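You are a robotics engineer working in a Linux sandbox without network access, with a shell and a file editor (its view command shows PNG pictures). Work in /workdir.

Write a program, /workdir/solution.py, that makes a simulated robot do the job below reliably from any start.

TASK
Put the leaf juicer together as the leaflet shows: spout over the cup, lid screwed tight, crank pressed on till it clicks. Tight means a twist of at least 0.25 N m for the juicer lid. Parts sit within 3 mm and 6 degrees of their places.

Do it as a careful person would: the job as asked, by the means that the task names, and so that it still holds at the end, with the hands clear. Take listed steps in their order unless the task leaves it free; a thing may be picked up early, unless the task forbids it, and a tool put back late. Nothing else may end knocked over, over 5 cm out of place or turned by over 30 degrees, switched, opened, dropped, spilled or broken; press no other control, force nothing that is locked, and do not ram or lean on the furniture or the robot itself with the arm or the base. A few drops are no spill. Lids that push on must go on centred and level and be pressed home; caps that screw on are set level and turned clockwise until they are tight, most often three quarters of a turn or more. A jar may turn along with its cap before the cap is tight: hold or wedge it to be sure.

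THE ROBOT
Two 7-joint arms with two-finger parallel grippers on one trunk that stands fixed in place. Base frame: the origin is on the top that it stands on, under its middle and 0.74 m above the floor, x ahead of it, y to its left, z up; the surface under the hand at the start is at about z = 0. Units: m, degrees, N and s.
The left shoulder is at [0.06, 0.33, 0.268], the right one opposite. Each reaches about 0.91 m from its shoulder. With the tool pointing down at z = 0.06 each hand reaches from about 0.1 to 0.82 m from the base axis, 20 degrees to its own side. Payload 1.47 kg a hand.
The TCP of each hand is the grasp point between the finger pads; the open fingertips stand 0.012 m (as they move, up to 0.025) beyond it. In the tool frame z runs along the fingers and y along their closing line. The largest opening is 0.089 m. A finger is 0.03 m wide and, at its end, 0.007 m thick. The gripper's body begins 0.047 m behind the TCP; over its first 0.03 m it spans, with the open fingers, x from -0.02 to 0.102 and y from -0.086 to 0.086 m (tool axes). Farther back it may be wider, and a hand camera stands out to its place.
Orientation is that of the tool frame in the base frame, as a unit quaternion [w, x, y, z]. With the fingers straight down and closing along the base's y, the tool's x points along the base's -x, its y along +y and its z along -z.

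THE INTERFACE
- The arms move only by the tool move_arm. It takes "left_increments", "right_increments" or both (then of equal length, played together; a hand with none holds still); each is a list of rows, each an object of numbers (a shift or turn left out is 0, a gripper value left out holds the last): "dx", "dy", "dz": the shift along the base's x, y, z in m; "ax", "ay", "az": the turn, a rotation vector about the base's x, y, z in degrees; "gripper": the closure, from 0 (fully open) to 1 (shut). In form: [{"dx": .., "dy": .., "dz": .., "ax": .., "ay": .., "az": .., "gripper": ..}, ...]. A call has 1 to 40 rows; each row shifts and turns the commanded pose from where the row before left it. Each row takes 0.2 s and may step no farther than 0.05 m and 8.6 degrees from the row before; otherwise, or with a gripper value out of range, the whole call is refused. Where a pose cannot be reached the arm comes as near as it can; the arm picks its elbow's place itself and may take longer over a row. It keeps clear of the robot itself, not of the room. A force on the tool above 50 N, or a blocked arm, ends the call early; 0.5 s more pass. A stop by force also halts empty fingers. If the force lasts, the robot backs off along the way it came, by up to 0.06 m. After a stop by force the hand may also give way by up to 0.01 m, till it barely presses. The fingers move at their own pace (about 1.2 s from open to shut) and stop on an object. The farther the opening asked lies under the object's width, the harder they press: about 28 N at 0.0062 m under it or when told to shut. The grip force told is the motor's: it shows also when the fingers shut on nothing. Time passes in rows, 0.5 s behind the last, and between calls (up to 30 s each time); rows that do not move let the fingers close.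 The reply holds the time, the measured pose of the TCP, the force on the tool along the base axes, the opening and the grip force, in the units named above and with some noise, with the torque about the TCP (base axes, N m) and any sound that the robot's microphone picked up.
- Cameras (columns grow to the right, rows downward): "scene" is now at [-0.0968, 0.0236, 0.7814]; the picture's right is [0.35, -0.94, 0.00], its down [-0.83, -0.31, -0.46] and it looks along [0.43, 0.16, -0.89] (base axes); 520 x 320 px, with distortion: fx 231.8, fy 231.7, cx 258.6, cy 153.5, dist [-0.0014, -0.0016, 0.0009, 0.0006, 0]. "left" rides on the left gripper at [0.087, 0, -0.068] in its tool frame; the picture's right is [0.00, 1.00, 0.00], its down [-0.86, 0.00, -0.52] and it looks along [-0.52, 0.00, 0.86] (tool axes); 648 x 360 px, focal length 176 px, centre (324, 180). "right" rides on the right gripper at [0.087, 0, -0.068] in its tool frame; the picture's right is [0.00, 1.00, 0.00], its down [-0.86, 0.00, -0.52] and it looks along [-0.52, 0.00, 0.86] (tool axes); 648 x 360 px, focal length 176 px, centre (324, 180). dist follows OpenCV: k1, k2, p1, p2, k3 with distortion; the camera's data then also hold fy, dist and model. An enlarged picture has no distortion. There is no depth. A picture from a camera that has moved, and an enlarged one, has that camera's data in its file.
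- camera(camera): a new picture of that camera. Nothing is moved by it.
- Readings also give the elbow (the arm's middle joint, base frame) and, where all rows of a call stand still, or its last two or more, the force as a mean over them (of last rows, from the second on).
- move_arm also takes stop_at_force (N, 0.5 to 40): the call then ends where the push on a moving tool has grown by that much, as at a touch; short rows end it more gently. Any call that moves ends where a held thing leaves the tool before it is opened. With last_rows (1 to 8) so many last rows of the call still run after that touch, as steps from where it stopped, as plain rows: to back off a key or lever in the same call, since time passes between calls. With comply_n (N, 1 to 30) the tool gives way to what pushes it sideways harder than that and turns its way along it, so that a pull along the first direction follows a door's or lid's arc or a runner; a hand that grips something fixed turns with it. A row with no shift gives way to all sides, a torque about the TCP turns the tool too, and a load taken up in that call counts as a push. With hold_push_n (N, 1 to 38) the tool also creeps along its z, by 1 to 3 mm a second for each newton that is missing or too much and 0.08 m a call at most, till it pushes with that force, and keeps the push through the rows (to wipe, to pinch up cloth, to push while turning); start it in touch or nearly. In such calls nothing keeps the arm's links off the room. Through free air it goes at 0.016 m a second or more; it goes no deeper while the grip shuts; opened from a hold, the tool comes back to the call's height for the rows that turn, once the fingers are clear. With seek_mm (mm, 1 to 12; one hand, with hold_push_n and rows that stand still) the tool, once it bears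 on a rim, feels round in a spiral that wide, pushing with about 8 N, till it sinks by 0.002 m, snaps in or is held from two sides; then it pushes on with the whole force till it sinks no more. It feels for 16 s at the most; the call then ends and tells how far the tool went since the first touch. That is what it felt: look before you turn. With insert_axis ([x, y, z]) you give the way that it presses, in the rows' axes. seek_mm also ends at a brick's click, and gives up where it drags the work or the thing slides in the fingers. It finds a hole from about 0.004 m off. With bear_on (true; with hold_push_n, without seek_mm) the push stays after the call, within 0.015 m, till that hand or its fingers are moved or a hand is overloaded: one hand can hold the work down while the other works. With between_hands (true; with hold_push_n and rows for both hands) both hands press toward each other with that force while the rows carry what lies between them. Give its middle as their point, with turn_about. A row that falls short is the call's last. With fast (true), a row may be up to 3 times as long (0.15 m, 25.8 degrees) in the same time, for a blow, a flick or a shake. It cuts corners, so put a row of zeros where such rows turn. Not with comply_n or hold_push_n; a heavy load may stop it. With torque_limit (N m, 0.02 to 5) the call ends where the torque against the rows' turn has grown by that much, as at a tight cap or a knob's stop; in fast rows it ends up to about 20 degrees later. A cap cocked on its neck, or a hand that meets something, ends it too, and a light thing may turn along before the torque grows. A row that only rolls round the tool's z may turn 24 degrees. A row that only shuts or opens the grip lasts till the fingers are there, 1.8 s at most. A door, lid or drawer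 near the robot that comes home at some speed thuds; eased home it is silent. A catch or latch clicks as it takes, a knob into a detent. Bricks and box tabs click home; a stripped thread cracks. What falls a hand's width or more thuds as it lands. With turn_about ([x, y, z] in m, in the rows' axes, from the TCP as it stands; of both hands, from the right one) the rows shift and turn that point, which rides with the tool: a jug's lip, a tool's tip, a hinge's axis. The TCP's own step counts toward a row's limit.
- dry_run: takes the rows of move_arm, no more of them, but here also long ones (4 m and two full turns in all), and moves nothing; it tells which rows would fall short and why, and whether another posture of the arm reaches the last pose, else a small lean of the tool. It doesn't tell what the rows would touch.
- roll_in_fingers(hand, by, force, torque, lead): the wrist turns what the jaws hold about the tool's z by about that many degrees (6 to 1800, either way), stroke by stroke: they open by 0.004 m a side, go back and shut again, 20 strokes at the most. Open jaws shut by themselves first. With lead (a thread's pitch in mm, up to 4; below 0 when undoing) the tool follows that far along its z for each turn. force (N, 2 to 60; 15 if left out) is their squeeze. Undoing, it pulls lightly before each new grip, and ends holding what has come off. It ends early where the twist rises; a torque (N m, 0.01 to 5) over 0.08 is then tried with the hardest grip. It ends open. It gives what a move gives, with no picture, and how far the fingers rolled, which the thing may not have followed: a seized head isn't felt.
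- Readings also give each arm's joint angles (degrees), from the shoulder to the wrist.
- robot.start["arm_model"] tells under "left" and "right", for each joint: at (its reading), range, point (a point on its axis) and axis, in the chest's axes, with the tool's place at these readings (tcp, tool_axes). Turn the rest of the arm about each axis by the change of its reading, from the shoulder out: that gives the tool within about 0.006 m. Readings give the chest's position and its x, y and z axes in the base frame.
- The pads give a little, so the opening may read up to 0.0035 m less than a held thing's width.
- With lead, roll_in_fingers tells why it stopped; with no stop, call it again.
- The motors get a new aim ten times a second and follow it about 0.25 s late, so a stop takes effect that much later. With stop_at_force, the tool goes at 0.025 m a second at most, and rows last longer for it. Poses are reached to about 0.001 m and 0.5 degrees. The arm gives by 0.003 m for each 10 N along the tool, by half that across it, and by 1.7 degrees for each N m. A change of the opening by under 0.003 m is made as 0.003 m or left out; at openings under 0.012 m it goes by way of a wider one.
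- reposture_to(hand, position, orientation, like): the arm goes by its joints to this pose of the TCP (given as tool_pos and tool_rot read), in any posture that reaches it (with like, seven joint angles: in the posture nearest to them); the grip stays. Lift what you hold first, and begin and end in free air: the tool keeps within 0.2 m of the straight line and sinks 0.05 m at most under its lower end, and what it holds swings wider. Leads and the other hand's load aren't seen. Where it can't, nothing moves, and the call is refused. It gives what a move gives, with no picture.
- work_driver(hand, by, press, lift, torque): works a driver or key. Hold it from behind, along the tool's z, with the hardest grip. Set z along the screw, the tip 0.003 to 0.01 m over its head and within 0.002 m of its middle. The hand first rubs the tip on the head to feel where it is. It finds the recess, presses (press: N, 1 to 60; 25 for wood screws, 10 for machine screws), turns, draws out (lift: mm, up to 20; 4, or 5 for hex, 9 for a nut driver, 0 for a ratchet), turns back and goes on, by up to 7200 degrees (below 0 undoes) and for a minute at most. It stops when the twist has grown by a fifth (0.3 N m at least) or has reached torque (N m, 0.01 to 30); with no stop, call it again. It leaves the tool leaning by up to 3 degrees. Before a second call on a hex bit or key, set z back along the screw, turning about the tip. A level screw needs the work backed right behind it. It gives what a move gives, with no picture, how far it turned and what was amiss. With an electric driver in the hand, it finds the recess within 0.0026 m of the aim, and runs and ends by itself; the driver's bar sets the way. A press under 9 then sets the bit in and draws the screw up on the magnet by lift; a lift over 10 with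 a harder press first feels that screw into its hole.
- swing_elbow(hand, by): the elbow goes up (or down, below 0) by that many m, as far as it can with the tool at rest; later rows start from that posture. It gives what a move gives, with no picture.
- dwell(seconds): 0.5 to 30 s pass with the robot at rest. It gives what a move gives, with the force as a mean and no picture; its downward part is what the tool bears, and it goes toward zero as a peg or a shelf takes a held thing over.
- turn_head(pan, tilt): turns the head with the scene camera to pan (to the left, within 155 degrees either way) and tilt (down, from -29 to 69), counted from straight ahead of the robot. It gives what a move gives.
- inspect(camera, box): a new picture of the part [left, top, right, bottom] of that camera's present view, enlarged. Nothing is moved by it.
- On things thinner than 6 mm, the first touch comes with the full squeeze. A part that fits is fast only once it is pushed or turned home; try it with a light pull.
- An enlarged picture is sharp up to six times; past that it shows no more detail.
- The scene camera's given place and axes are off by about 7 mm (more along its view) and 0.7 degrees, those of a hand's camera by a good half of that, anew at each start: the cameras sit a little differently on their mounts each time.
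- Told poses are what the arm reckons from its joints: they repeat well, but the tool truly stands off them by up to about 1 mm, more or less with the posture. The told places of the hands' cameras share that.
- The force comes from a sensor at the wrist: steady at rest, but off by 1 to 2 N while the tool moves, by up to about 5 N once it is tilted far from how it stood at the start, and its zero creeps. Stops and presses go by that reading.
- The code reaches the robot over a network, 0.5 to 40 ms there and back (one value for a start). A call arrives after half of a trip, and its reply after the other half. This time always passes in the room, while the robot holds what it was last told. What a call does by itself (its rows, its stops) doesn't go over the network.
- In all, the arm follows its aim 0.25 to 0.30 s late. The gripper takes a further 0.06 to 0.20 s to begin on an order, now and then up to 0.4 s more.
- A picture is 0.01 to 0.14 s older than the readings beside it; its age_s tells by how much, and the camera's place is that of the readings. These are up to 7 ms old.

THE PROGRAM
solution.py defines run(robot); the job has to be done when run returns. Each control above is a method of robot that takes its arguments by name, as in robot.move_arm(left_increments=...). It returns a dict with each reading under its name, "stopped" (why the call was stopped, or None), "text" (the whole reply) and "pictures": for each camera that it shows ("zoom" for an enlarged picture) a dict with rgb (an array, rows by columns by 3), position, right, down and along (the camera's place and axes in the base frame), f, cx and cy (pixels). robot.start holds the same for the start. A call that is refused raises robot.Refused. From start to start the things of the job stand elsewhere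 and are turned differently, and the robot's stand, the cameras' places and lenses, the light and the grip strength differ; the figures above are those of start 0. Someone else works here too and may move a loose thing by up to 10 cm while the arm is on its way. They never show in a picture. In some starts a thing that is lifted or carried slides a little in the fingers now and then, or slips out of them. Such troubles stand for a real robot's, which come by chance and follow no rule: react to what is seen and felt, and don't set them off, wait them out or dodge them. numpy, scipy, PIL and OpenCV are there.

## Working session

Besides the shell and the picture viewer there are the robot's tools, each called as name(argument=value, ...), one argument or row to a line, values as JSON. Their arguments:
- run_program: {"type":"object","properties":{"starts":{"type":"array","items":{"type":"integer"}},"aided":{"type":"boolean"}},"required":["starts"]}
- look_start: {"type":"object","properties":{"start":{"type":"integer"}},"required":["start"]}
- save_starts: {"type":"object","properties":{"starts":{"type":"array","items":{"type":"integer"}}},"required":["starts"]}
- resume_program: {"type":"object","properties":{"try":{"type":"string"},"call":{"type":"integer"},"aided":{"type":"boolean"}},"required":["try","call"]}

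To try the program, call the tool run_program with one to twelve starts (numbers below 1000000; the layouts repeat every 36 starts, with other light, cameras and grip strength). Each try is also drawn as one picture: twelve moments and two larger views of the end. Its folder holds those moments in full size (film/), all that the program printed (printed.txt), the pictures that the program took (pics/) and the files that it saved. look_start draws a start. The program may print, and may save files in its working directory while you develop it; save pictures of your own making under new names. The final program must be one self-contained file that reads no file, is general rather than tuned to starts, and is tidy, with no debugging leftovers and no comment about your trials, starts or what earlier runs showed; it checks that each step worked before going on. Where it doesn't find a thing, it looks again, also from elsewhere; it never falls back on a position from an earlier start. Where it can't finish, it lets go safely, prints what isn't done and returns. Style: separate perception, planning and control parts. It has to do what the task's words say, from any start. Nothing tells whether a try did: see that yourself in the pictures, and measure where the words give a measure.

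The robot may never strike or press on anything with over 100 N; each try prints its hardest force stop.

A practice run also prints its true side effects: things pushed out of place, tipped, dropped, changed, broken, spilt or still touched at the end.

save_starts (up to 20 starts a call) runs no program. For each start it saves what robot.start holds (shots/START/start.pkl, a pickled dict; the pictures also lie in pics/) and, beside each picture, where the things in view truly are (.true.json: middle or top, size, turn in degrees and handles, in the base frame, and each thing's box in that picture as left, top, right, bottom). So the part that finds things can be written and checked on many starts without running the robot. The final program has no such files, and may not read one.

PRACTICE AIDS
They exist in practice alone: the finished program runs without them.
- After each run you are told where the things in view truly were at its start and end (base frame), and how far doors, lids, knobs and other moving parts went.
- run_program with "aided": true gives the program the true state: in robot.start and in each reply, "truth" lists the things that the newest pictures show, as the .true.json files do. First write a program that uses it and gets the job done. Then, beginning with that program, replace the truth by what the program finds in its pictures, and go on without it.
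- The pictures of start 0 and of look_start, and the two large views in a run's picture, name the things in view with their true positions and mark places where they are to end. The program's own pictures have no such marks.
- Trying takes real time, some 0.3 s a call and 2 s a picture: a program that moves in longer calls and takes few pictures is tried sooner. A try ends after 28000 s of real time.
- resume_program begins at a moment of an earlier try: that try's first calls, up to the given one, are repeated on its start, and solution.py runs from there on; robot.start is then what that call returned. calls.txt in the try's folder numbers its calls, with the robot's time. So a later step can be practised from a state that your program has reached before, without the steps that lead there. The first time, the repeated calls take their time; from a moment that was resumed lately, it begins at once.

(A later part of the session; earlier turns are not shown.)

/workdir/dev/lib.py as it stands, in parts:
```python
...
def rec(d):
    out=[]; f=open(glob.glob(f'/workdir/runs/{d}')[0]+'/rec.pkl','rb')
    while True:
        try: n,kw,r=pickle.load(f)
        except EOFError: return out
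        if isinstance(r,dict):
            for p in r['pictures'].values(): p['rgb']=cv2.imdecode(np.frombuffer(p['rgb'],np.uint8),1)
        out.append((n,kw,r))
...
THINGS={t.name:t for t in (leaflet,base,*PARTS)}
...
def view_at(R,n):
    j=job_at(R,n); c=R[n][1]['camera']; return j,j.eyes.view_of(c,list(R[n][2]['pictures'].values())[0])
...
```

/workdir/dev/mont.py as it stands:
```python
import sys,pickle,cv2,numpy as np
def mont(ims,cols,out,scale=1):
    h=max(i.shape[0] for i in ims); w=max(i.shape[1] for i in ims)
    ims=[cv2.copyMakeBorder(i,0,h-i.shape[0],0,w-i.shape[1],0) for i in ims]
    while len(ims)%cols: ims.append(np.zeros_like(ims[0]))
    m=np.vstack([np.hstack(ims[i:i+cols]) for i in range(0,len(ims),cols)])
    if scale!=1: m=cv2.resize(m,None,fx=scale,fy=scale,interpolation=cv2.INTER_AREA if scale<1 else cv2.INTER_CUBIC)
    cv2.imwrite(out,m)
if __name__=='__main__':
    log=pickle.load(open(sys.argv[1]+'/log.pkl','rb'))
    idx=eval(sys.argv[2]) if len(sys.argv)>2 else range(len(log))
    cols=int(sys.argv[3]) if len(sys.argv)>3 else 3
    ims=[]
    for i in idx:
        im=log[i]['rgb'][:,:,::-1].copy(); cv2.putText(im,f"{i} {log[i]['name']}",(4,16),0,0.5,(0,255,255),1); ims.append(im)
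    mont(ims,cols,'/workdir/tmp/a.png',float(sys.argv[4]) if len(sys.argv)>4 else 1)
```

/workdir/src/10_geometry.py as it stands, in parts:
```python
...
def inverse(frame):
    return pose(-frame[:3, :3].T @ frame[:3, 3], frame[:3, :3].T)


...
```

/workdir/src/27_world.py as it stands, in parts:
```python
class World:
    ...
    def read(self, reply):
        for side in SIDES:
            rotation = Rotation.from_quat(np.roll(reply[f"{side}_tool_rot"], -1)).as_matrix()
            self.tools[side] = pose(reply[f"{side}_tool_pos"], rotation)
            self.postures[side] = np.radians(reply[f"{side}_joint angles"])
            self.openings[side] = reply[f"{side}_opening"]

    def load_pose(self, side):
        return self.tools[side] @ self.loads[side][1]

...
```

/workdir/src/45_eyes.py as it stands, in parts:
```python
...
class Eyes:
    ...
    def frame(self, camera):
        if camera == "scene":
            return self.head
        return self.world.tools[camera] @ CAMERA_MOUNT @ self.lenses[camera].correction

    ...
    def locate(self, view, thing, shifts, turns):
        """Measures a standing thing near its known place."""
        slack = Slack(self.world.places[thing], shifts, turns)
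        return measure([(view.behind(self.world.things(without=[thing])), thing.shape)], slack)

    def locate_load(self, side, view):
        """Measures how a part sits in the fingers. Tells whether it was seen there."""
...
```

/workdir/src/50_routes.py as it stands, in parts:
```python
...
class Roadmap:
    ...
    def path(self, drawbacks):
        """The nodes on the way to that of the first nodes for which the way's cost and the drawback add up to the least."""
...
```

run_program(
  starts=[48,49,50,51,52,53,54,55],
)

```text
start 48: the program ran to its end; ended at 1050 s after 680 calls; force stops 0; side effects: none; picture: runs/032_start48/film.png
truly, at the start (base frame, m): juice cup middle [0.146, -0.01, 0.026], turned 73.0 degrees; foam sieve middle [0.256, 0.019, 0.012], turned 1.0 degrees; spouted bowl middle [0.626, 0.339, 0.035], turned -35.0 degrees; strainer basket middle [0.46, 0.442, 0.031], turned -103.0 degrees; seal ring middle [0.508, 0.273, 0.005], turned -5.0 degrees; juicer auger middle [0.336, 0.374, 0.053], turned 96.0 degrees; juicer lid middle [0.233, 0.334, 0.022], turned -98.0 degrees; juicer crank middle [0.402, 0.197, 0.011], turned -141.0 degrees; juicer leaflet middle [0.508, -0.044, 0.133], turned -138.0 degrees
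truly, at the end (base frame, m): juice cup middle [0.281, 0.227, 0.038], turned 102.0 degrees; foam sieve middle [0.28, 0.226, 0.062], turned 19.0 degrees; spouted bowl middle [0.316, 0.262, 0.113], turned -135.0 degrees; juicer auger middle [0.327, 0.273, 0.152], turned 81.0 degrees; juicer lid middle [0.328, 0.273, 0.157], turned -57.0 degrees; juicer crank middle [0.303, 0.249, 0.211], turned -136.0 degrees; juicer leaflet middle [0.508, -0.044, 0.133], turned -138.0 degrees
[51] Trouble: the cup isn't under the hand.
[155] Trouble: the bowl slipped out of the fingers.
[186] Trouble: the basket slipped out of the fingers.
[195] Trouble: the bowl isn't where it was.
[230] Trouble: neither hand can bring the bowl to its place.
[487] Trouble: the lid slipped out of the fingers.
[679] The juicer is put together.
[680] cpu 203.0

start 49: the program ran to its end; ended at 972 s after 578 calls; force stops 0; side effects: none; picture: runs/032_start49/film.png
truly, at the start (base frame, m): juice cup middle [0.164, -0.146, 0.026], turned -125.0 degrees; foam sieve middle [-0.014, 0.228, 0.012], turned 169.0 degrees; spouted bowl middle [0.303, 0.078, 0.035], turned -53.0 degrees; strainer basket middle [0.163, 0.354, 0.031], turned 51.0 degrees; seal ring middle [0.356, 0.153, 0.005], turned -48.0 degrees; juicer auger middle [0.47, 0.553, 0.053], turned 49.0 degrees; juicer lid middle [0.08, 0.09, 0.022], turned -172.0 degrees; juicer crank middle [-0.057, 0.067, 0.011], turned 41.0 degrees
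truly, at the end (base frame, m): juice cup middle [0.21, 0.226, 0.038], turned 129.0 degrees; foam sieve middle [0.209, 0.227, 0.062], turned -26.0 degrees; spouted bowl middle [0.245, 0.262, 0.113], turned -135.0 degrees; juicer auger middle [0.257, 0.273, 0.152], turned 4.0 degrees; juicer lid middle [0.257, 0.273, 0.157], turned -116.0 degrees; juicer crank middle [-0.108, 0.068, 0.011], turned 35.0 degrees
[108] Trouble: the cup doesn't go onto the base.
[333] Trouble: the seal ring doesn't go onto the basket.
[404] Trouble: the auger wasn't found.
[575] Trouble: the right arm has no free way.
[575] Trouble: the right arm has no free way.
[575] Trouble: the right arm has no free way.
[575] Trouble: the right arm has no free way.
[575] Trouble: the right arm has no free way.
[575] Trouble: the right arm has no free way.
[575] Trouble: the right arm has no free way.
[575] Giving up: the right arm has no free way. Not done: put in the crank, press home the crank.
[578] cpu 439.3

start 50: the program ran to its end; ended at 630 s after 446 calls; force stops 0; side effects: none; picture: runs/032_start50/film.png
truly, at the start (base frame, m): juice cup middle [0.238, 0.355, 0.026], turned -138.0 degrees; foam sieve middle [0.308, 0.052, 0.012], turned 117.0 degrees; spouted bowl middle [0.342, 0.417, 0.035], turned -97.0 degrees; strainer basket middle [0.7, 0.304, 0.031], turned 32.0 degrees; seal ring middle [0.518, 0.568, 0.005], turned 57.0 degrees; juicer auger middle [0.277, 0.485, 0.053], turned 28.0 degrees; juicer lid middle [0.241, 0.109, 0.022], turned 131.0 degrees; juicer crank middle [0.163, -0.019, 0.011], turned -166.0 degrees; juicer leaflet middle [0.572, -0.009, 0.133], turned -139.0 degrees
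truly, at the end (base frame, m): juice cup middle [0.281, 0.227, 0.038], turned 146.0 degrees; foam sieve middle [0.281, 0.227, 0.062], turned 162.0 degrees; spouted bowl middle [0.317, 0.262, 0.113], turned -134.0 degrees; juicer auger middle [0.328, 0.273, 0.152], turned -15.0 degrees; juicer lid middle [0.328, 0.274, 0.157], turned 149.0 degrees; juicer crank middle [0.305, 0.249, 0.211], turned -135.0 degrees; juicer leaflet middle [0.572, -0.009, 0.133], turned -139.0 degrees
[445] The juicer is put together.
[446] cpu 55.0

start 51: the program ran to its end; ended at 682 s after 504 calls; force stops 0; side effects: none; picture: runs/032_start51/film.png
truly, at the start (base frame, m): juice cup middle [0.389, -0.15, 0.026], turned -25.0 degrees; foam sieve middle [0.353, -0.52, 0.012], turned -82.0 degrees; spouted bowl middle [0.273, 0.011, 0.035], turned -132.0 degrees; strainer basket middle [-0.072, -0.077, 0.031], turned -62.0 degrees; seal ring middle [0.157, -0.029, 0.005], turned 94.0 degrees; juicer auger middle [0.295, -0.074, 0.053], turned 2.0 degrees; juicer lid middle [0.645, -0.369, 0.022], turned 94.0 degrees; juicer crank middle [0.572, -0.271, 0.011], turned -178.0 degrees; juicer leaflet middle [0.636, -0.067, 0.133], turned -37.0 degrees
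truly, at the end (base frame, m): juice cup middle [0.339, -0.285, 0.038], turned -41.0 degrees; foam sieve middle [0.338, -0.285, 0.062], turned 38.0 degrees; spouted bowl middle [0.304, -0.25, 0.113], turned -45.0 degrees; juicer auger middle [0.294, -0.239, 0.152], turned -29.0 degrees; juicer lid middle [0.293, -0.238, 0.157], turned 110.0 degrees; juicer crank middle [0.317, -0.262, 0.211], turned -45.0 degrees
[59] Trouble: the cup slipped out of the fingers.
[243] Trouble: the seal ring slipped out of the fingers.
[503] The juicer is put together.
[504] cpu 70.3

start 52: the program ran to its end; ended at 813 s after 558 calls; force stops 0; side effects: none; picture: runs/032_start52/film.png
truly, at the start (base frame, m): juice cup middle [0.386, 0.291, 0.026], turned 29.0 degrees; foam sieve middle [0.184, -0.07, 0.012], turned 128.0 degrees; spouted bowl middle [0.155, 0.465, 0.035], turned -164.0 degrees; strainer basket middle [0.186, 0.552, 0.031], turned -35.0 degrees; seal ring middle [0.037, 0.577, 0.005], turned 73.0 degrees; juicer auger middle [0.272, 0.383, 0.053], turned 6.0 degrees; juicer lid middle [0.053, 0.169, 0.022], turned 140.0 degrees; juicer crank middle [0.271, 0.076, 0.011], turned 13.0 degrees; juicer leaflet middle [0.57, 0.211, 0.133], turned -98.0 degrees
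truly, at the end (base frame, m): juice cup middle [0.187, 0.209, 0.038], turned 18.0 degrees; foam sieve middle [0.188, 0.209, 0.062], turned -67.0 degrees; spouted bowl middle [0.189, 0.258, 0.113], turned -90.0 degrees; juicer auger middle [0.189, 0.274, 0.152], turned 65.0 degrees; juicer lid middle [0.189, 0.274, 0.157], turned 124.0 degrees; juicer crank middle [0.19, 0.241, 0.211], turned -90.0 degrees
[221] Trouble: the seal ring slipped out of the fingers.
[247] Trouble: the seal ring slipped out of the fingers.
[425] Trouble: the hand has no room to turn the lid.
[557] The juicer is put together.
[558] cpu 66.6

start 53: the program ran to its end; ended at 622 s after 455 calls; force stops 0; side effects: none; picture: runs/032_start53/film.png
truly, at the start (base frame, m): juice cup middle [0.111, 0.078, 0.026], turned -61.0 degrees; foam sieve middle [0.252, -0.306, 0.012], turned 132.0 degrees; spouted bowl middle [0.229, 0.289, 0.035], turned 61.0 degrees; strainer basket middle [0.138, 0.168, 0.031], turned -156.0 degrees; seal ring middle [0.274, 0.522, 0.005], turned 117.0 degrees; juicer auger middle [0.331, 0.288, 0.053], turned -137.0 degrees; juicer lid middle [0.201, -0.172, 0.022], turned 171.0 degrees; juicer crank middle [0.416, 0.124, 0.011], turned 2.0 degrees; juicer leaflet middle [0.615, 0.008, 0.133], turned -94.0 degrees
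truly, at the end (base frame, m): juice cup middle [0.238, 0.058, 0.038], turned -45.0 degrees; foam sieve middle [0.238, 0.058, 0.062], turned 12.0 degrees; spouted bowl middle [0.239, 0.11, 0.113], turned -90.0 degrees; juicer auger middle [0.239, 0.125, 0.152], turned 178.0 degrees; juicer lid middle [0.239, 0.126, 0.157], turned -177.0 degrees; juicer crank middle [0.239, 0.091, 0.211], turned -90.0 degrees
[454] The juicer is put together.
[455] cpu 58.0

start 54: the program crashed; ended at 448 s after 361 calls; force stops 0; side effects: none; picture: runs/032_start54/film.png
truly, at the start (base frame, m): juice cup middle [0.179, 0.257, 0.026], turned 45.0 degrees; foam sieve middle [0.263, 0.137, 0.012], turned 90.0 degrees; spouted bowl middle [0.399, 0.37, 0.035], turned -154.0 degrees; strainer basket middle [0.369, 0.518, 0.031], turned 120.0 degrees; seal ring middle [0.483, 0.474, 0.005], turned -46.0 degrees; juicer auger middle [0.669, 0.547, 0.053], turned -150.0 degrees; juicer lid middle [0.178, 0.442, 0.022], turned -21.0 degrees; juicer crank middle [0.119, 0.184, 0.011], turned 169.0 degrees; juicer leaflet middle [0.525, 0.144, 0.133], turned -136.0 degrees
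truly, at the end (base frame, m): juice cup middle [0.281, 0.298, 0.038], turned -80.0 degrees; foam sieve middle [0.281, 0.298, 0.062], turned 105.0 degrees; spouted bowl middle [0.315, 0.333, 0.113], turned -135.0 degrees; strainer basket middle [0.326, 0.345, 0.127], turned -70.0 degrees; seal ring middle [0.327, 0.345, 0.153], turned -10.0 degrees; juicer auger middle [0.327, 0.345, 0.152], turned -165.0 degrees; juicer lid middle [0.178, 0.442, 0.022], turned -21.0 degrees; juicer crank middle [0.119, 0.184, 0.011], turned 169.0 degrees; juicer leaflet middle [0.525, 0.144, 0.133], turned -136.0 degrees
; r = f(self, *a, **k); show(self, a, k, r, _t.process_time() - t); return r
                               ~^^^^^^^^^^^^^^^
  File "solution.py", line 1700, in next_move
    best = cheapest([best, self.best_move(part, place, stops, passed)])
                           ~~~~~~~~~~~~~~^^^^^^^^^^^^^^^^^^^^^^^^^^^^
  File "solution.py", line 1719, in best_move
    for move in self.stagings(part, picks, [rest for rest in part.rest_poses if (tilt_of(rest) < 1) == (stops == 1)]):
                ~~~~~~~~~~~~~^^^^^^^^^^^^^^^^^^^^^^^^^^^^^^^^^^^^^^^^^^^^^^^^^^^^^^^^^^^^^^^^^^^^^^^^^^^^^^^^^^^^^^^^
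  File "solution.py", line 1832, in stagings
    found += self.carries(side, part, [(pick, flat_pose(*spot, yaw) @ centred) for spot, yaw in targets], False)
             ~~~~~~~~~~~~^^^^^^^^^^^^^^^^^^^^^^^^^^^^^^^^^^^^^^^^^^^^^^^^^^^^^^^^^^^^^^^^^^^^^^^^^^^^^^^^^^^^^^^
  File "solution.py", line 1844, in carries
    sites = self.sites(side, grip.leaving, tools, lift, [part, *self.in_line(part, pairs[0][1])])
  File "solution.py", line 1890, in sites
    postures, hardship = self.descents(side, opening_mm * MM, tools[chosen], lift, swivel, solids)
                         ~~~~~~~~~~~~~^^^^^^^^^^^^^^^^^^^^^^^^^^^^^^^^^^^^^^^^^^^^^^^^^^^^^^^^^^^^
  File "solution.py", line 1923, in descents
    beside = self.airspace.room_beside(side, centres, radii).reshape(3, -1).min(0)
             ~~~~~~~~~~~~~~~~~~~~~~~~~^^^^^^^^^^^^^^^^^^^^^^
  File "solution.py", line 1508, in room_beside
    room[near] = np.max([(gaps_between(centres[near], balls[links < 5], sizes[links < 5]) - radii[:, None]).min((1, 2))
                 ~~~~~~^^^^^^^^^^^^^^^^^^^^^^^^^^^^^^^^^^^^^^^^^^^^^^^^^^^^^^^^^^^^^^^^^^^^^^^^^^^^^^^^^^^^^^^^^^^^^^^^
                         for balls in parked[free]], axis=0)
                         ^^^^^^^^^^^^^^^^^^^^^^^^^^^^^^^^^^^
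    return _wrapreduction(a, np.maximum, 'max', axis, None, out,
                          keepdims=keepdims, initial=initial, where=where)
    return ufunc.reduce(obj, axis, dtype, out, **passkwargs)
           ~~~~~~~~~~~~^^^^^^^^^^^^^^^^^^^^^^^^^^^^^^^^^^^^^
ValueError: zero-size array to reduction operation maximum which has no identity

start 55: the program ran to its end; ended at 709 s after 472 calls; force stops 0; side effects: none; picture: runs/032_start55/film.png
truly, at the start (base frame, m): juice cup middle [0.189, -0.348, 0.026], turned 118.0 degrees; spouted bowl middle [0.076, 0.137, 0.035], turned -136.0 degrees; strainer basket middle [0.192, 0.104, 0.031], turned 159.0 degrees; seal ring middle [0.232, 0.203, 0.005], turned -25.0 degrees; juicer auger middle [-0.04, 0.135, 0.053], turned 125.0 degrees; juicer lid middle [0.032, -0.145, 0.022], turned 119.0 degrees; juicer crank middle [0.349, -0.324, 0.011], turned -160.0 degrees; juicer leaflet middle [0.526, -0.026, 0.133], turned -96.0 degrees
truly, at the end (base frame, m): juice cup middle [0.188, -0.092, 0.038], turned 13.0 degrees; foam sieve middle [0.188, -0.092, 0.062], turned 114.0 degrees; spouted bowl middle [0.188, -0.042, 0.113], turned -90.0 degrees; juicer auger middle [0.188, -0.026, 0.152], turned 171.0 degrees; juicer lid middle [0.188, -0.026, 0.157], turned 137.0 degrees; juicer crank middle [0.188, -0.059, 0.211], turned -90.0 degrees; juicer leaflet middle [0.526, -0.026, 0.133], turned -96.0 degrees
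[185] Trouble: the basket isn't under the hand.
[471] The juicer is put together.
[472] cpu 67.7
```

```bash
cd /workdir; cat dev/lib.py; cat dev/t; python3 tmp/sl3.py 'runs/032_*'; cat tmp/why.py
```

```text
import os; os.environ["OPENBLAS_NUM_THREADS"]="1"
import sys,pickle,glob,json,os,time
for _f in sorted(glob.glob('/workdir/src/*.py')): exec(compile(open(_f).read(),_f,'exec'))
sys.path.insert(0,'/workdir/dev')
from mont import mont
np.set_printoptions(precision=2,suppress=True,linewidth=170)
def shot(s):
    st=pickle.load(open(f'/workdir/shots/{s}/start.pkl','rb')); tr={}
    for f in glob.glob(f'/workdir/shots/{s}/**/*.true.json',recursive=True):
        for t in json.load(open(f))['things']: tr[t['name']]=t
    return st,tr
def rec(d):
    out=[]; f=open(glob.glob(f'/workdir/runs/{d}')[0]+'/rec.pkl','rb')
    while True:
        try: n,kw,r=pickle.load(f)
        except EOFError: return out
        if isinstance(r,dict):
            for p in r['pictures'].values(): p['rgb']=cv2.imdecode(np.frombuffer(p['rgb'],np.uint8),1)
        out.append((n,kw,r))
def toolpose(st,h): return pose(st[h+'_tool_pos'],Rotation.from_quat(st[h+'_tool_rot'],scalar_first=True).as_matrix())
def campose(p): return pose(p['position'],Rotation.from_matrix(np.column_stack([p['right'],p['down'],p['along']])).as_matrix())
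def overlay(v,items,scale=2,crop=None,sp=4,hide=True):
    im=cv2.resize(v.picture.rgb.astype(np.uint8)[:,:,::-1],None,fx=scale,fy=scale,interpolation=cv2.INTER_CUBIC); al=[]
    for sh,fr in items:
        P,T=sh.visible_edges(apply(inverse(fr),v.eye),sp*v.pixel_size(fr[:3,3])); P=apply(fr,P)
        uv=(v.project(P)+0.5)*scale-0.5; al.append(uv)
        ok=v.picture.shows(uv/scale)
        if hide: ok&=range_to(v.screens,v.eye,unit(P-v.eye))>np.linalg.norm(P-v.eye,axis=1)
        for u in uv[ok]: cv2.circle(im,(int(u[0]*16),int(u[1]*16)),12,(255,255,0),-1,cv2.LINE_AA,4)
    if crop:
        uv=np.vstack(al); lo=np.maximum(uv.min(0)-crop,0).astype(int); hi=(uv.max(0)+crop).astype(int); im=im[lo[1]:hi[1],lo[0]:hi[0]]
    return im
NAMES={'juice cup':cup,'foam sieve':sieve,'spouted bowl':bowl,'strainer basket':basket,'seal ring':ring,'juicer auger':auger,'juicer lid':lid,'juicer crank':crank,'juicer leaflet':leaflet}
CEN={cup:(0,0,26),sieve:(0,0,12),bowl:(16,0,35),basket:(0,0,30.5),ring:(0,0,5),auger:(0,0,52.5),lid:(0,0,21.5),crank:(32.5,0,21)}
def truepose(t):
    th=NAMES[t['name']]
    if th is leaflet: return flat_pose(*t['centre'][:2],0,t['yaw'])@shift(0,-0.09,0)@turn(X_AXIS,-27.8)
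    return flat_pose(*t['centre'],t['yaw'])@turn(X_AXIS,t['tilt'])@pose(-np.array(CEN[th])*MM)
cv2.setNumThreads(1)

THINGS={t.name:t for t in (leaflet,base,*PARTS)}
class Fake:
    class Refused(Exception): pass
    def __init__(s,R,n=1): s.R=R; s.n=n; s.start=R[0][2]; s.stop=None
    def __getattr__(s,name):
        def call(**kw):
            if s.stop is not None and s.n>=s.stop: raise StopIteration
            if name=='dwell' and s.R[s.n][0]!='dwell': return s.last
            c,k,r=s.R[s.n]; assert c==name,(s.n,c,name); s.n+=1
            if isinstance(r,str): raise s.Refused(r)
            return r
        return call
def job_at(R,n):
    """The job as it stood when call n was made; its next call gives that call's reply."""
    f=Fake(R,n); j=Job(f); w=j.world; st=R[n][2]['state']
    f.last=next(R[i][2] for i in range(n-1,-1,-1) if isinstance(R[i][2],dict) and 'left_tool_pos' in R[i][2]); w.read(f.last)
    w.table=st['table']; w.places.update({THINGS[k]:F for k,F in st['places'].items()}); w.fitted+=[THINGS[k] for k in st['fitted']]
    w.loads.update({h:(THINGS[k],F) for h,(k,F) in st['loads'].items()}); j.eyes.head=st['head']
    w.ways.update({THINGS[k]:v for k,v in st.get('ways',{}).items()})
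    w.trails.update({THINGS[k]:v for k,v in st.get('trails',{}).items()})
    for c,d in st['lenses'].items(): vars(j.eyes.lenses[c]).update(d)
    return j
def view_at(R,n):
    j=job_at(R,n); c=R[n][1]['camera']; return j,j.eyes.view_of(c,list(R[n][2]['pictures'].values())[0])
def replay(R,stop):
    f=Fake(R); f.stop=stop; j=Job(f)
    try:
        j.calibrate(); j.find_furniture(); j.find_juicer()
        for p in PARTS: j.add(p)
    except StopIteration: pass
    except RuntimeError: pass
    f.stop=None
    return j
#!/bin/sh
awk -v a=$2 -v b=$3 '{n=substr($1,2)+0} n>=a&&n<=b' /workdir/runs/$1/trace.txt | cut -c1-${4:-200}
032_start48 repo bowl call dt 0.6 moved 0.00 of 0.04 z 0.25 -> landed 0.12 away tilt 90
032_start48 repo basket call dt 1.3 moved 0.04 of 0.04 z 0.22 -> landed 0.33 away tilt 90
032_start48 repo lid call dt 1.6 moved 0.06 of 0.06 z 0.22 -> landed 0.02 away tilt 0
032_start51 repo cup call dt 1.4 moved 0.04 of 0.04 z 0.21 -> landed 0.00 away tilt 0
032_start51 repo seal ring call dt 1.4 moved 0.07 of 0.07 z 0.22 -> landed 0.06 away tilt 0
032_start52 move seal ring call dt 2.0 moved 0.14 of 0.14 z 0.17 -> landed 0.06 away tilt 0
032_start52 repo seal ring call dt 1.3 moved 0.05 of 0.05 z 0.21 -> landed 0.09 away tilt 0
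032_start54 repo basket call dt 1.3 moved 0.04 of 0.04 z 0.25 -> landed 0.02 away tilt 90
8
exec(open('/workdir/dev/lib.py').read())
def why(j,part,grips_):
    w=j.world; P=j.planner; place=w.places[part]; solids=w.things(without=[part])+[(WALLS,w.table)]
    lift=P.lift(part,place)
    for g in grips_:
        for b in g.bearings:
            h=g.hold(b); t=(place@h)[None]
            if not handy(t)[0]: continue
            own=part.shape.gap(np.eye(4),apply(h,gripper(round(g.width+g.spare)).skin)).min()
            room=P.hand_room(g.width+g.spare,t,solids)[0]
            s=f'w{g.width} p{g.pitch} r{g.roll} b{b} z {t[0,:3,2]} own {own*1000:.0f} hand {room*1000:.0f}'
            if room>0.002:
              for side in SIDES:
                arm=w.arms[side]; best=None
                for sw in (0,35,-35,70,-70):
                    ps,st=P.descents(side,(g.width+g.spare)*MM,t,lift,sw,solids)
                    c,r,l=j.airspace.balls(side,ps.reshape(-1,7),(g.width+g.spare)*MM); bb=l<8
                    large=[(s_,f) for s_,f in solids if s_.radius>0.1]
                    ro=j.airspace.rooms(c[:,bb],r[bb],l[bb],large).min(0); top=j.airspace.rooms(c[:1],r,l,large).min()
                    be=j.airspace.room_beside(side,c,r).min(); err=distance(arm.tools(ps[2])[0],t[0])
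                    key=(min(st[0],1e3),err>0.001,-min(ro.min(),top,be))
                    if best is None or key<best[0]: best=(key,f' | {side[0]} sw{sw} c{st[0]:.1f} err{err*1000:.0f} slack{arm.slack(ps).min():.0f} stands{ro[-2]*1000:.0f} self{ro[-1]*1000:.0f} oth{ro[:-2].min()*1000:.0f} top{top*1000:.0f} bes{be*1000:.0f}')
                s+=best[1]
            print(s)
if __name__=='__main__':
    R=rec(sys.argv[1]); j=job_at(R,int(sys.argv[2])); part=THINGS[sys.argv[3]]
    if len(sys.argv)>4: j.world.places[part]=eval(sys.argv[4])
    print(j.world.places[part][:3,3], j.world.fitted and j.world.fitted[-1].name)
    why(j,part,part.grips+part.other_grips)
```

```bash
cd /workdir; dev/t 032_start54 0 60 220; dev/t 032_start54 330 370 220
```

```text
[4] calib left True [-5.4  0.8 -3.4  2.6 -1.4  2.1]
[10] calib right True [ 1.6  0.4 -6.2 -4.6  0.3  5.7]
[25] leaflet [458.2 220.2   2.2] yaw -135 tilt 27.8 table [394.7 247.3   0. ] yaw -134 tilt 0.0
[29] identify scene base [305.3 341.2] -> ('base', '[329.4 365.3   0. ] yaw -134 tilt 0.0') (bas 0 0.72) (bas 0 0.59) 
[30] identify scene sieve [442.3 420.9] -> ('bowl', '[410.2 395.3   0. ] yaw 21 tilt 0.0') (bow 0 0.81) (bow 0 0.68) (bow 0 0.66) (bas 0 0.64) NO
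[31] identify scene seal ring [480.4 493.3] -> ('seal ring', '[479.1 492.8   0. ] yaw 0 tilt 0.0') (sea 0 0.90) 
[32] identify scene auger [657.7 563.6] -> ('auger', '[662.2 566.5   0. ] yaw -0 tilt 0.0') (aug 0 0.73) 
[33] identify scene cup [176.1 272. ] -> ('cup', '[178.1 273.2   0. ] yaw 0 tilt 0.0') (cup 0 0.71) 
[34] identify scene basket [  92.7 -275.1] -> ('basket', '[  92.4 -275.8    0. ] yaw -0 tilt 0.0') (bas 0 0.42) (cup 0 0.40) (bow 0 0.37) (cra 90 0.35) NO
[35] identify scene crank [118.9 202.4] -> ('crank', '[148.1 174.7  11. ] yaw 170 tilt 90.0') (cra 90 0.71) 
[36] identify left sieve [259.1 133.7] -> ('sieve', '[259.7 134.    0. ] yaw 0 tilt 0.0') (sie 0 0.77) 
[37] identify left basket [369.7 516.3] -> ('basket', '[367.7 517.3   0. ] yaw 0 tilt 0.0') (bas 0 0.83) 
[38]   go left 1 [-10.  -7.   0. 103.   0.  84.  65.] off 1
[41] identify left lid [175.3 444.2] -> ('lid', '[176.1 444.    0. ] yaw -22 tilt 0.0') (lid 0 0.86) (lid 0 0.74) (lid 0 0.74) (lid 0 0.74) 
[41] plan cup right pitch -25 0 seat cost 2.0 (0.4 0.4) 0.9s
[43]   go left 1 [ 10.  -7.   0. 103.   0.  84.  65.] off 0
[44]   go right 1 [69. 31.  0. 81. 26. 72. 75.] off 0
[47] identify right cup [178.1 273.2] -> ('cup', '[180.5 256.1   0. ] yaw 0 tilt 0.0') (cup 0 0.72) 
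[47] plan cup right pitch -25 0 seat cost 1.3 (0.4 0.4) 1.1s
[48]   go right 1 [69. 28.  0. 86. 26. 71. 74.] off 0
[51] identify right cup [180.5 256.1] -> ('cup', '[180.7 255.7   0. ] yaw -0 tilt 0.0') (cup 0 0.73) 
[51] probe False [0]
[56]   locate cup agr 0.66 v1.0 d [-0.8  0.4  0.1] [0.1 0.1 0. ] [179.9 256.    0.1] yaw -0 tilt 0.1
[334]   locate auger agr 0.85 v1.0 d [0.  0.4 0.1] [-0.   0.1  0. ] [669.4 547.2   0.1] yaw 0 tilt 0.1
[340]   load auger agr 0.86 v0.8 d [ 0.4  0.1 -0.7] [-0.1 -0.3  0. ] [669.4 546.8 144.5] yaw -0 tilt 0.4
[348]   go left 8 [ -3. -42.   0. 142.   0.  81.  42.] off 0
[350]   load auger agr 0.83 v0.8 d [-0.1  0.   0. ] [ 0.   0.2 -0. ] [328.2 343.2 192.5] yaw -15 tilt 0.3
[354]   load auger agr 0.80 v0.8 d [-0.2  0.   0.2] [-0.   0.2  0. ] [326.4 346.  162.9] yaw -15 tilt 0.3
[354]   locate basket agr 0.78 v0.4 d [ 0.   0.2 -0.1] [-0. -0.  0.] [326.9 345.9  96.9] yaw -76 tilt 0.0
[356]   touched 4.3 above target [327.2 345.3  99.8] yaw -15 tilt 0.2
[361]   locate auger agr 0.92 v0.7 d [ 0.4 -0.6  0. ] [ 0.2 -0.2 -0. ] [327.3 345.3  99.5] yaw -15 tilt 0.2
[361]   locate auger agr 0.92 v0.7 d [ 0.4 -0.6 -0. ] [ 0.2 -0.2  0. ] [327.3 345.3  99.5] yaw -15 tilt 0.3
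```

```bash
cd /workdir; dev/t 032_start49 0 125 200 | cut -c1-170
```

```text
[4] calib left True [ 0.2  1.8 -5.4  0.4  0.6  2.6]
[10] calib right True [-3.1  1.3 -6.  -2.6 -1.5  1.7]
[25] leaflet [539.8 145.3   2.2] yaw -149 tilt 27.8 table [323.5 176.8  -0. ] yaw -135 tilt 0.0
[29] identify scene base [237.8 263.8] -> ('base', '[258.2 287.1   0. ] yaw -135 tilt 0.0') (bas 0 0.80) 
[30] identify scene lid [ 81.2 101.4] -> ('lid', '[ 81.1 102.    0. ] yaw -172 tilt 0.0') (lid 0 0.84) (lid 0 0.75) (lid 0 0.72) (lid 0 0.72) 
[31] identify scene sieve [318.4 108.4] -> ('bowl', '[294.7 103.5   0. ] yaw -52 tilt 0.0') (bow 0 0.83) (bow 0 0.77) (bow 0 0.64) (bow 0 0.59) NO
[32] identify scene seal ring [360.3 165.5] -> ('seal ring', '[357.8 166.2   0. ] yaw 0 tilt 0.0') (sea 0 0.90) 
[33] identify scene cup [ 164.3 -136.5] -> ('cup', '[ 165.7 -135.2    0. ] yaw 0 tilt 0.0') (cup 0 0.76) 
[34] identify scene crank [-58.9  77.5] -> ('crank', '[-94.9  71.7  11. ] yaw 41 tilt 90.0') (cra 90 0.65) 
[35]   go left 1 [-70.  -7.   0. 103.  -0.  84. 135.] off 1
[36]   go right 1 [ 90.  -7.   0. 103.   0.  84. 135.] off 8
[39] identify right basket [163.1 356.9] -> ('basket', '[163.7 356.3   0. ] yaw 0 tilt 0.0') (bas 0 0.80) 
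[40]   go right 1 [ 70. -34.   0. 126.   0.  88. 135.] off 4
[43]   go right 1 [ 70.  -7.   0. 103.   0.  84.  65.] off 3
[46] identify right sieve [-16.7 231.7] -> ('sieve', '[-15.5 229.6   0. ] yaw -0 tilt 0.0') (sie 0 0.74) 
[48]   go left 2 [ 10.  23.   0.  64.  -0.  92. 135.] off 1
[51]   go right 1 [ 50. -52.   0. 135.   0.  97. 135.] off 4
[53] plan cup right pitch 25 0 seat cost 2.7 (0.4 1.5) 1.3s
[55]   go right 1 [ 80. -32.   0. 150. -16.  82. 145.] off 4
[58] identify right cup [ 165.7 -135.2] -> ('cup', '[ 163.3 -146.1    0. ] yaw -0 tilt 0.0') (cup 0 0.70) 
[58] plan cup right pitch 25 0 seat cost 2.5 (0.5 1.5) 0.9s
[59]   go right 1 [ 80. -35.   0. 152. -16.  83. 145.] off 4
[62] identify right cup [ 163.3 -146.1] -> ('cup', '[ 163.2 -146.     0. ] yaw 0 tilt 0.0') (cup 0 0.68) 
[62] probe False [0]
[67]   locate cup agr 0.56 v1.0 d [ 0.8 -0.2  1.2] [ 0.1  0.1 -0. ] [ 164.  -146.2    1.2] yaw 0 tilt 0.1
[73]   load cup agr 0.51 v1.0 d [ 0.4  0.1 -1.1] [0.4 1.  0.7] [ 164.3 -147.1  152.7] yaw -1 tilt 1.4
[74]   go left 1 [ 50.  -7.   0. 103.  -0.  84.  65.] off 3
[82]   go right 8 [ 77.   9.   0. 120. -15.  28.  28.] off 4
[84]   locate base agr 0.89 v0.6 d [  1.  -13.1   0.2] [-0.   0.  -0.1] [259.2 274.    0.2] yaw -135 tilt 0.0
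[85]   load cup agr 0.52 v1.0 d [ 0.4  0.3 -0.2] [-0.9 -0.2 -1.5] [212.1 239.5 152.7] yaw 120 tilt 1.3
[89]   load cup agr 0.60 v1.0 d [ 0.1 -0.1 -0.1] [ 0.2 -0.   0.2] [211.7 226.9  21.1] yaw 120 tilt 0.3
[89]   locate base agr 0.77 v0.4 d [0.8 0.1 0.5] [ 0.1  0.1 -0.4] [260.1 274.1   0.5] yaw -135 tilt 0.2
[91]   touched 7.0 above target [212.4 227.7  14.9] yaw 120 tilt 0.4
[95]   load cup agr 0.61 v1.0 d [-0.1 -0.1  0.1] [ 0.2 -0.1  0.3] [212.6 226.8  21.1] yaw 120 tilt 0.4
[95]   locate base agr 0.78 v0.4 d [-0.2 -0.1  0.5] [ 0.   0.1 -0. ] [259.9 274.    0.5] yaw -135 tilt 0.2
[97]   touched 6.7 above target [212.7 227.2  14.7] yaw 120 tilt 0.0
[98]    reply move_arm {'hold_push_n': 8, 'seek_mm': 3, 'insert_axis': [0, 0, -1]} ["right joints allow a turn about the tool's z of: [200.0, -240.0]", 'the right tool we
[99]   touched 6.3 above target [214.1 227.5  14.3] yaw 121 tilt 0.8
[103]   load cup agr 0.61 v1.0 d [ 0.  0. -0.] [-0.1  0.2 -0.2] [212.5 227.4  21.1] yaw 121 tilt 0.3
[103]   locate base agr 0.72 v0.4 d [0.2 0.  0.4] [ 0.1  0.2 -0.1] [260.  274.    0.4] yaw -135 tilt 0.2
[105]   touched 6.5 above target [212.9 227.   14.6] yaw 121 tilt 0.4
[106]    reply move_arm {'hold_push_n': 8, 'seek_mm': 3, 'insert_axis': [0, 0, -1]} ["right joints allow a turn about the tool's z of: [200.0, -240.0]", 'the right tool w
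[107]   touched 6.2 above target [212.4 228.8  14.2] yaw 120 tilt 1.6
[108] !! Trouble: the cup doesn't go onto the base.
[117]   go right 8 [ 84. -34.   0. 151. -14.  84. 149.] off 5
[119]   load cup agr 0.52 v1.0 d [-0.3 -0.2  0.2] [ 0.1 -0.1  0.1] [ 144.  -138.3  152.8] yaw 0 tilt 1.1
[121]   touched 4.9 above target [ 143.4 -138.1    1.9] yaw -0 tilt 0.3
[123] plan cup left pitch -25 0 seat cost 3.8 (0.4 2.5) 0.9s
[125]   go right 1 [ 10. -52.   0. 135.   0.  97. 135.] off 0
```

```bash
cd /workdir; dev/t 032_start49 305 350 170; echo ...; dev/t 032_start49 360 420 170 | grep -v "  go "; echo ...; dev/t 032_start49 535 580 170
```

```text
[308]   load seal ring agr 0.68 v0.8 d [-0.4 -0.2  0.3] [-0.8  1.5 -0.2] [257.2 272.8 161.7] yaw 30 tilt 1.8
[308]   locate basket agr 0.64 v0.3 d [1.5 1.6 0.3] [-0.  0. -0.] [258.7 274.3  97.3] yaw -105 tilt 0.1
[311]   load seal ring agr 0.71 v0.8 d [-0.1  0.   0. ] [ 0.1  0.3 -0. ] [258.6 274.  163. ] yaw 30 tilt 0.3
[311]   locate basket agr 0.68 v0.3 d [-0.   0.1  0.5] [0. 0. 0.] [258.6 274.3  97.5] yaw -105 tilt 0.0
[313]   touched 11.5 above target [258.9 274.1 155.6] yaw 30 tilt 0.3
[317]   load seal ring agr 0.70 v0.8 d [ 0.   0.  -0.1] [0.  0.1 0. ] [259.3 275.3 163.3] yaw 30 tilt 0.4
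[317]   locate basket agr 0.67 v0.3 d [-0.  -0.1  0.6] [0.1 0.  0. ] [258.6 274.2  97.6] yaw -105 tilt 0.1
[320]   load seal ring agr 0.71 v0.8 d [-0. -0.  0.] [ 0. -0. -0.] [258.6 273.9 162.8] yaw 30 tilt 0.2
[320]   locate basket agr 0.64 v0.3 d [ 0.1 -0.1  0.4] [0. 0. 0.] [258.7 274.1  97.4] yaw -105 tilt 0.1
[322]   touched 11.9 above target [258.8 274.6 156.1] yaw 30 tilt 0.6
[323]    reply move_arm {'hold_push_n': 8, 'seek_mm': 3, 'insert_axis': [0, 0, -1]} ["right joints allow a turn about the tool's z of: [80.0, -300.0]", 'the right tool we
[324]   touched 11.3 above target [258.9 276.2 155.3] yaw 30 tilt 0.4
[328]   load seal ring agr 0.72 v0.8 d [0. 0. 0.] [0.1 0.1 0. ] [259.  274.4 163.6] yaw 30 tilt 0.2
[328]   locate basket agr 0.59 v0.3 d [0.1 0.  0.5] [0. 0. 0.] [258.8 274.1  97.5] yaw -105 tilt 0.0
[330]   touched 11.6 above target [259.2 274.  155.7] yaw 30 tilt 0.5
[331]    reply move_arm {'hold_push_n': 8, 'seek_mm': 3, 'insert_axis': [0, 0, -1]} ["right joints allow a turn about the tool's z of: [80.0, -300.0]", 'the right tool we
[332]   touched 11.7 above target [259.4 275.4 155.9] yaw 30 tilt 1.2
[333] !! Trouble: the seal ring doesn't go onto the basket.
[338]   go right 4 [ 59.  20.   0.  97.   0.  63. 119.] off 3
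[340]   load seal ring agr 0.69 v0.8 d [ 0.4  0.1 -0.2] [ 0.5 -1.9  0.2] [373.4 162.8 163.9] yaw -1 tilt 0.9
[342]   touched 5.4 above target [373.4 162.5   2.4] yaw 0 tilt 0.1
[344] plan seal ring left pitch 0 0 seat cost 0.8 (0.0 0.1) 0.5s
[346]   go right 1 [ 30.  -7.   0. 103.   0.  84. 135.] off 2
[347]   go left 1 [ 27. -16.   0. 140.  -0.  56. -63.] off 1
[350] identify left seal ring [373.1 162.7] -> ('seal ring', '[371.5 162.4   0. ] yaw -0 tilt 0.0') (sea 0 0.91) 
...
[361]   load seal ring agr 0.65 v0.8 d [-0.5 -0.2  0.8] [-1.7 -1.3  0. ] [370.3 163.2 161.4] yaw -0 tilt 1.9
[367]   load seal ring agr 0.61 v0.8 d [ 0.  -0.1  0.1] [-0.4  1.4 -0. ] [258.  273.2 209.2] yaw -15 tilt 2.3
[371]   load seal ring agr 0.78 v0.8 d [-0.3  0.4 -0.2] [1.2 0.6 0. ] [257.7 274.4 163.2] yaw -15 tilt 1.4
[371]   locate basket agr 0.73 v0.3 d [-1.9 -0.3 -0.1] [-0.  -0.1 -0. ] [256.9 273.9  96.9] yaw -105 tilt 0.1
[373]   touched 7.4 above target [256.9 274.1 151.3] yaw -15 tilt 0.2
[378]   locate seal ring agr 0.87 v0.7 d [-0.4  0.5 -0.7] [-0.6 -0.1 -0. ] [256.6 274.4 147.3] yaw -15 tilt 0.6
[378]   locate seal ring agr 0.92 v0.7 d [-0.3  0.6 -1. ] [-0.7 -0.5  0. ] [256.6 274.5 147. ] yaw -15 tilt 0.8
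[404] !! Trouble: the auger wasn't found.
[408] identify left auger [478.5 585.4] -> ('auger', '[471.2 554.5   0. ] yaw -0 tilt 0.0') (aug 0 0.64) (aug 90 0.47) 
[408] plan auger left pitch 0 0 seat cost 1.1 (0.0 0.0) 0.4s
[413] identify left auger [471.2 554.5] -> ('auger', '[470.7 553.9   0. ] yaw -0 tilt 0.0') (aug 0 0.79) 
[418]   locate auger agr 0.80 v1.0 d [ 0.1 -0.2 -0.2] [-0.   0.2 -0. ] [470.8 553.7  -0.2] yaw -0 tilt 0.2
...
[537]   locate lid agr 0.70 v0.9 d [-0.5 -1.3 -0.3] [ 0.  -0.3 -0.6] [256.9 273.9 135.7] yaw -116 tilt 0.3
[537]   locate lid agr 0.74 v0.9 d [-0.4 -1.4 -0.5] [-0.2 -0.7 -1. ] [257.1 273.7 135.5] yaw -117 tilt 0.7
[537] plan crank right pitch 0 0 DRAG cost 30.9 (6.7 4.3) 3.7s
[540]   go left 2 [-90.  23.   0.  64.  -0.  92. 135.] off 4
[541]   go right 1 [ 64.  14.  35. 104.  -4.  90.  11.] off 0
[544] identify right crank [-56.2  66.3] -> ('crank', '[-94.1  62.3  11. ] yaw 41 tilt 90.0') (cra 90 0.70) 
[551]   go right 1 [ 90.  -7.   0. 103.   0.  84.   0.] off 3
[554] identify right crank [-108.4   69.2] -> ('crank', '[-146.2   67.2   11. ] yaw 35 tilt 90.0') (cra 90 0.75) 
[554] plan crank right pitch 90 90 stage [249.8 -50.4  11. ] yaw -30 tilt 90.0 cost 21.5 (6.0 0.5) 12.8s
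[556]   go right 1 [ 30.  -7.   0. 103.   0.  84.   0.] off 2
[557]   go left 1 [-90.  -7.   0. 103.  -0.  84. 135.] off 6
[561]   go right 4 [133.  -3.   0. 126. -33.  65. -66.] off 5
[564] identify right crank [-107.5   68.4] -> ('crank', '[-145.6   67.4   11. ] yaw 35 tilt 90.0') (cra 90 0.76) 
[569]   locate crank agr 0.62 v0.9 d [1.2 1.2 0. ] [ 0.2 -0.3  0. ] [-144.4   68.6   11. ] yaw 35 tilt 90.0
[575]   load crank agr 0.57 v0.7 d [ 0. -1. -2.] [-0.2  2.4 -0.8] [-145.1   66.5  190.3] yaw 35 tilt 89.8
[575] !! Trouble: the right arm has no free way.
[575] !! Trouble: the right arm has no free way.
[575] !! Trouble: the right arm has no free way.
[575] !! Trouble: the right arm has no free way.
[575] !! Trouble: the right arm has no free way.
[575] !! Trouble: the right arm has no free way.
[575] !! Trouble: the right arm has no free way.
[575] !! Giving up: the right arm has no free way. Not done: put in the crank, press home the crank.
[576]   touched 30.9 above target [-145.4   67.1   12.2] yaw 35 tilt 89.8
[578] !! cpu 439.3
```

```bash
cd /workdir; cat dev/show2.py; python3 dev/show2.py 032_start49:95:o 032_start49:320:o 032_start49:371:o 032_start49:10; sed -n 1,68p src/35_fit.py
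```

```text
# show2.py run:call[:o] ... : montage; ":o" overlays known places
exec(open('/workdir/dev/lib.py').read())
ims=[]; Rs={}
for a in sys.argv[1:]:
    run,n,*o=a.split(':'); n=int(n); R=Rs.get(run) or Rs.setdefault(run,rec(run))
    for c,p in R[n][2]['pictures'].items():
        im=np.ascontiguousarray(p['rgb'][:,:,::-1])
        if o:
            j,v=view_at(R,n); k=next((i for i in range(n+1,len(R)) if isinstance(R[i][2],dict) and 'state' in R[i][2]),n) if o[0]=='n' else n
            im=overlay(v,[x for x in job_at(R,k).world.things() if x[0] is not LEAFLET],1)
        im=cv2.resize(im,(648,360)); cv2.putText(im,f'{run} {n} {R[n][0]} {c}',(5,15),0,0.5,(0,0,255),1); ims.append(im)
mont(ims,2 if len(ims)<7 else 3,'tmp/m.png',1 if len(ims)<7 else 0.8)


# ======================================================================================
# Perception: measuring poses by edges
# ======================================================================================

@dataclasses.dataclass
class Fit:
    frame: np.ndarray
    agreement: float    # share of the edges in view that the pictures show where they should be
    in_view: float      # share of the edges that is in view


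class Slack:
    """How far a pose may be off: three shifts in mm and three turns, along and about the axes of a pivot."""

    def __init__(self, expected, shifts, turns, pivot=None):
        self.expected = expected
        self.pivot = pose(expected[:3, 3]) if pivot is None else pivot
        self.spread = np.r_[np.multiply(shifts, MM), np.radians(turns)]

    def frame(self, twist):
        return self.pivot @ twist_pose(twist) @ inverse(self.pivot) @ self.expected

    def effects(self, view, points, pixels, normals):
        """How many pixels each edge point moves across its edge for each unit of a twist."""
        nudged = view.project(points + 0.1 * MM * self.pivot[:3, :3].T[:, None])
        push = ((nudged - pixels) * normals).sum(2).T / (0.1 * MM)
        return np.c_[push, np.cross(apply(inverse(self.pivot), points), push)]


def refine(sights, slack, twist, reaches):
    """Draws shapes onto the nearest edges in pictures. `sights` holds pairs of a view and a shape."""
    for reach in reaches:
        rows, shares = [], []
        for view, shape in sights:
            points, tangents, share = view.edges_of(shape, slack.frame(twist))
            shares.append(share)
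            if len(points):
                pixels, normals = view.normals(points, tangents)
                rows.append((slack.effects(view, points, pixels, normals),
                             *view.picture.nearest_edges(pixels, normals, reach)))
        if not rows:
            return Fit(slack.expected, 0.0, 0.0)
        effects, offsets, clarity = map(np.concatenate, zip(*rows))
        step = np.zeros(6)
        for tolerance in np.geomspace(reach, max(0.8, reach / 4), 8):
            weights = 0.2 * clarity / (1 + ((offsets - effects @ step) / tolerance) ** 2) ** 2
            step = np.linalg.solve(effects.T @ (effects * weights[:, None]) + np.diag(slack.spread ** -2),
                                   effects.T @ (weights * offsets) - twist / slack.spread ** 2)
        twist = twist + step
    return Fit(slack.frame(twist), np.mean(clarity * (abs(offsets - effects @ step) < 1)), max(shares))


def measure(sights, slack, tries=3):
    """The pose within the slack that best lays the shapes on their edges in the pictures."""
    twists = np.random.default_rng(0).normal(size=(2000, 6)) * 1.3 * slack.spread
    support = -0.004 * ((twists / slack.spread) ** 2).sum(1)
    for view, shape in sights:
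        points, tangents, _ = view.edges_of(shape, slack.expected)
        if len(points):
            points, tangents = (array[::len(points) // 150 + 1] for array in (points, tangents))
            moves = twists[:, None, :3] + np.cross(twists[:, None, 3:], apply(inverse(slack.pivot), points))
            pixels = view.project(points + moves @ slack.pivot[:3, :3].T)
            support += (view.picture.edge_support(pixels, view.normals(points, tangents)[1], 2)
                        * view.picture.shows(pixels)).mean(1) / len(sights)
    starts = [np.zeros(6), *twists[np.argsort(-support)[:tries]]]
    return max((refine(sights, slack, twist, (6, 4, 2.5, 2, 1.5)) for twist in starts), key=lambda fit: fit.agreement)
```

View /workdir/tmp/m.png

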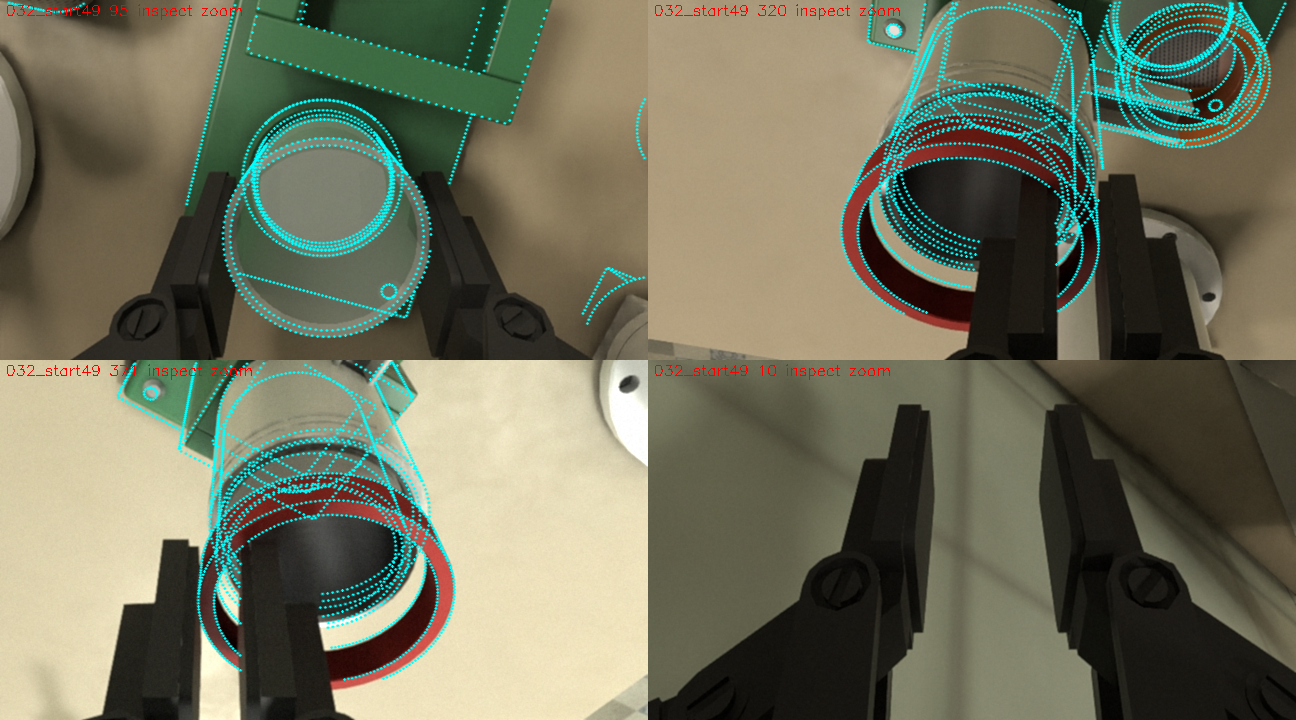

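```bash
cd /workdir; cat > tmp/gz.py <<'EOF'
exec(open('/workdir/dev/lib.py').read())
import re
out=[]
for d in sorted(sum((glob.glob('/workdir/runs/'+g) for g in sys.argv[2:]),[])):
    name=os.path.basename(d)
    if not os.path.exists(d+'/rec.pkl'): continue
    L=open(d+'/trace.txt').read().split('\n'); R=rec(name); seen=set()
    for a,b in zip(L,L[1:]):
        m=re.match(r'\[(\d+)\]   load (.+?) agr',a); k=re.match(r'\[(\d+)\]   locate (.+?) agr',b)
        if not(m and k and m[1]==k[1]): continue
        n=int(m[1]); part=THINGS[m[2]]; guide=THINGS[k[2]]
        try: j,v=view_at(R,n)
        except Exception as e: continue
        w=j.world; side=R[n][1]['camera']
        if side not in w.loads or guide not in w.places: continue
        j.eyes.locate_load(side,v)
        row=dict(run=name,n=n,side=side,part=part.name,guide=guide.name,load=w.load_pose(side)[:3,3],eye=v.eye)
        for key,sl in (('c',(1.2,1.2,0.5)),('f',(2,2,3))):
            fit=j.eyes.locate(v,guide,sl,(0.2,0.2,1))
            axis=(fit.frame@inverse(guide.seat_pose))[:3,3]
            if guide is base: axis=fit.frame[:3,3]
            row[key]=axis; row[key+'a']=fit.agreement
        out.append(row)
pickle.dump(out,open(sys.argv[1],'wb'))
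EOF
ls -d runs/02[3469]_* runs/032_* | wc -l; (python3 tmp/gz.py tmp/gz1.pkl '032_*' '029_*' > tmp/gz1.log 2>&1 &) ; time python3 tmp/gz.py tmp/gz2.pkl '024_*' '026_*'; sleep 20; cat tmp/gz1.log; ls -la tmp/gz*.pkl
```

```text
40
-rw-r--r-- 1 agent agent 45217 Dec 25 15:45 tmp/gz1.pkl
-rw-r--r-- 1 agent agent 69221 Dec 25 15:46 tmp/gz2.pkl
real	3m17.664s
user	3m14.530s
sys	0m0.878s
```

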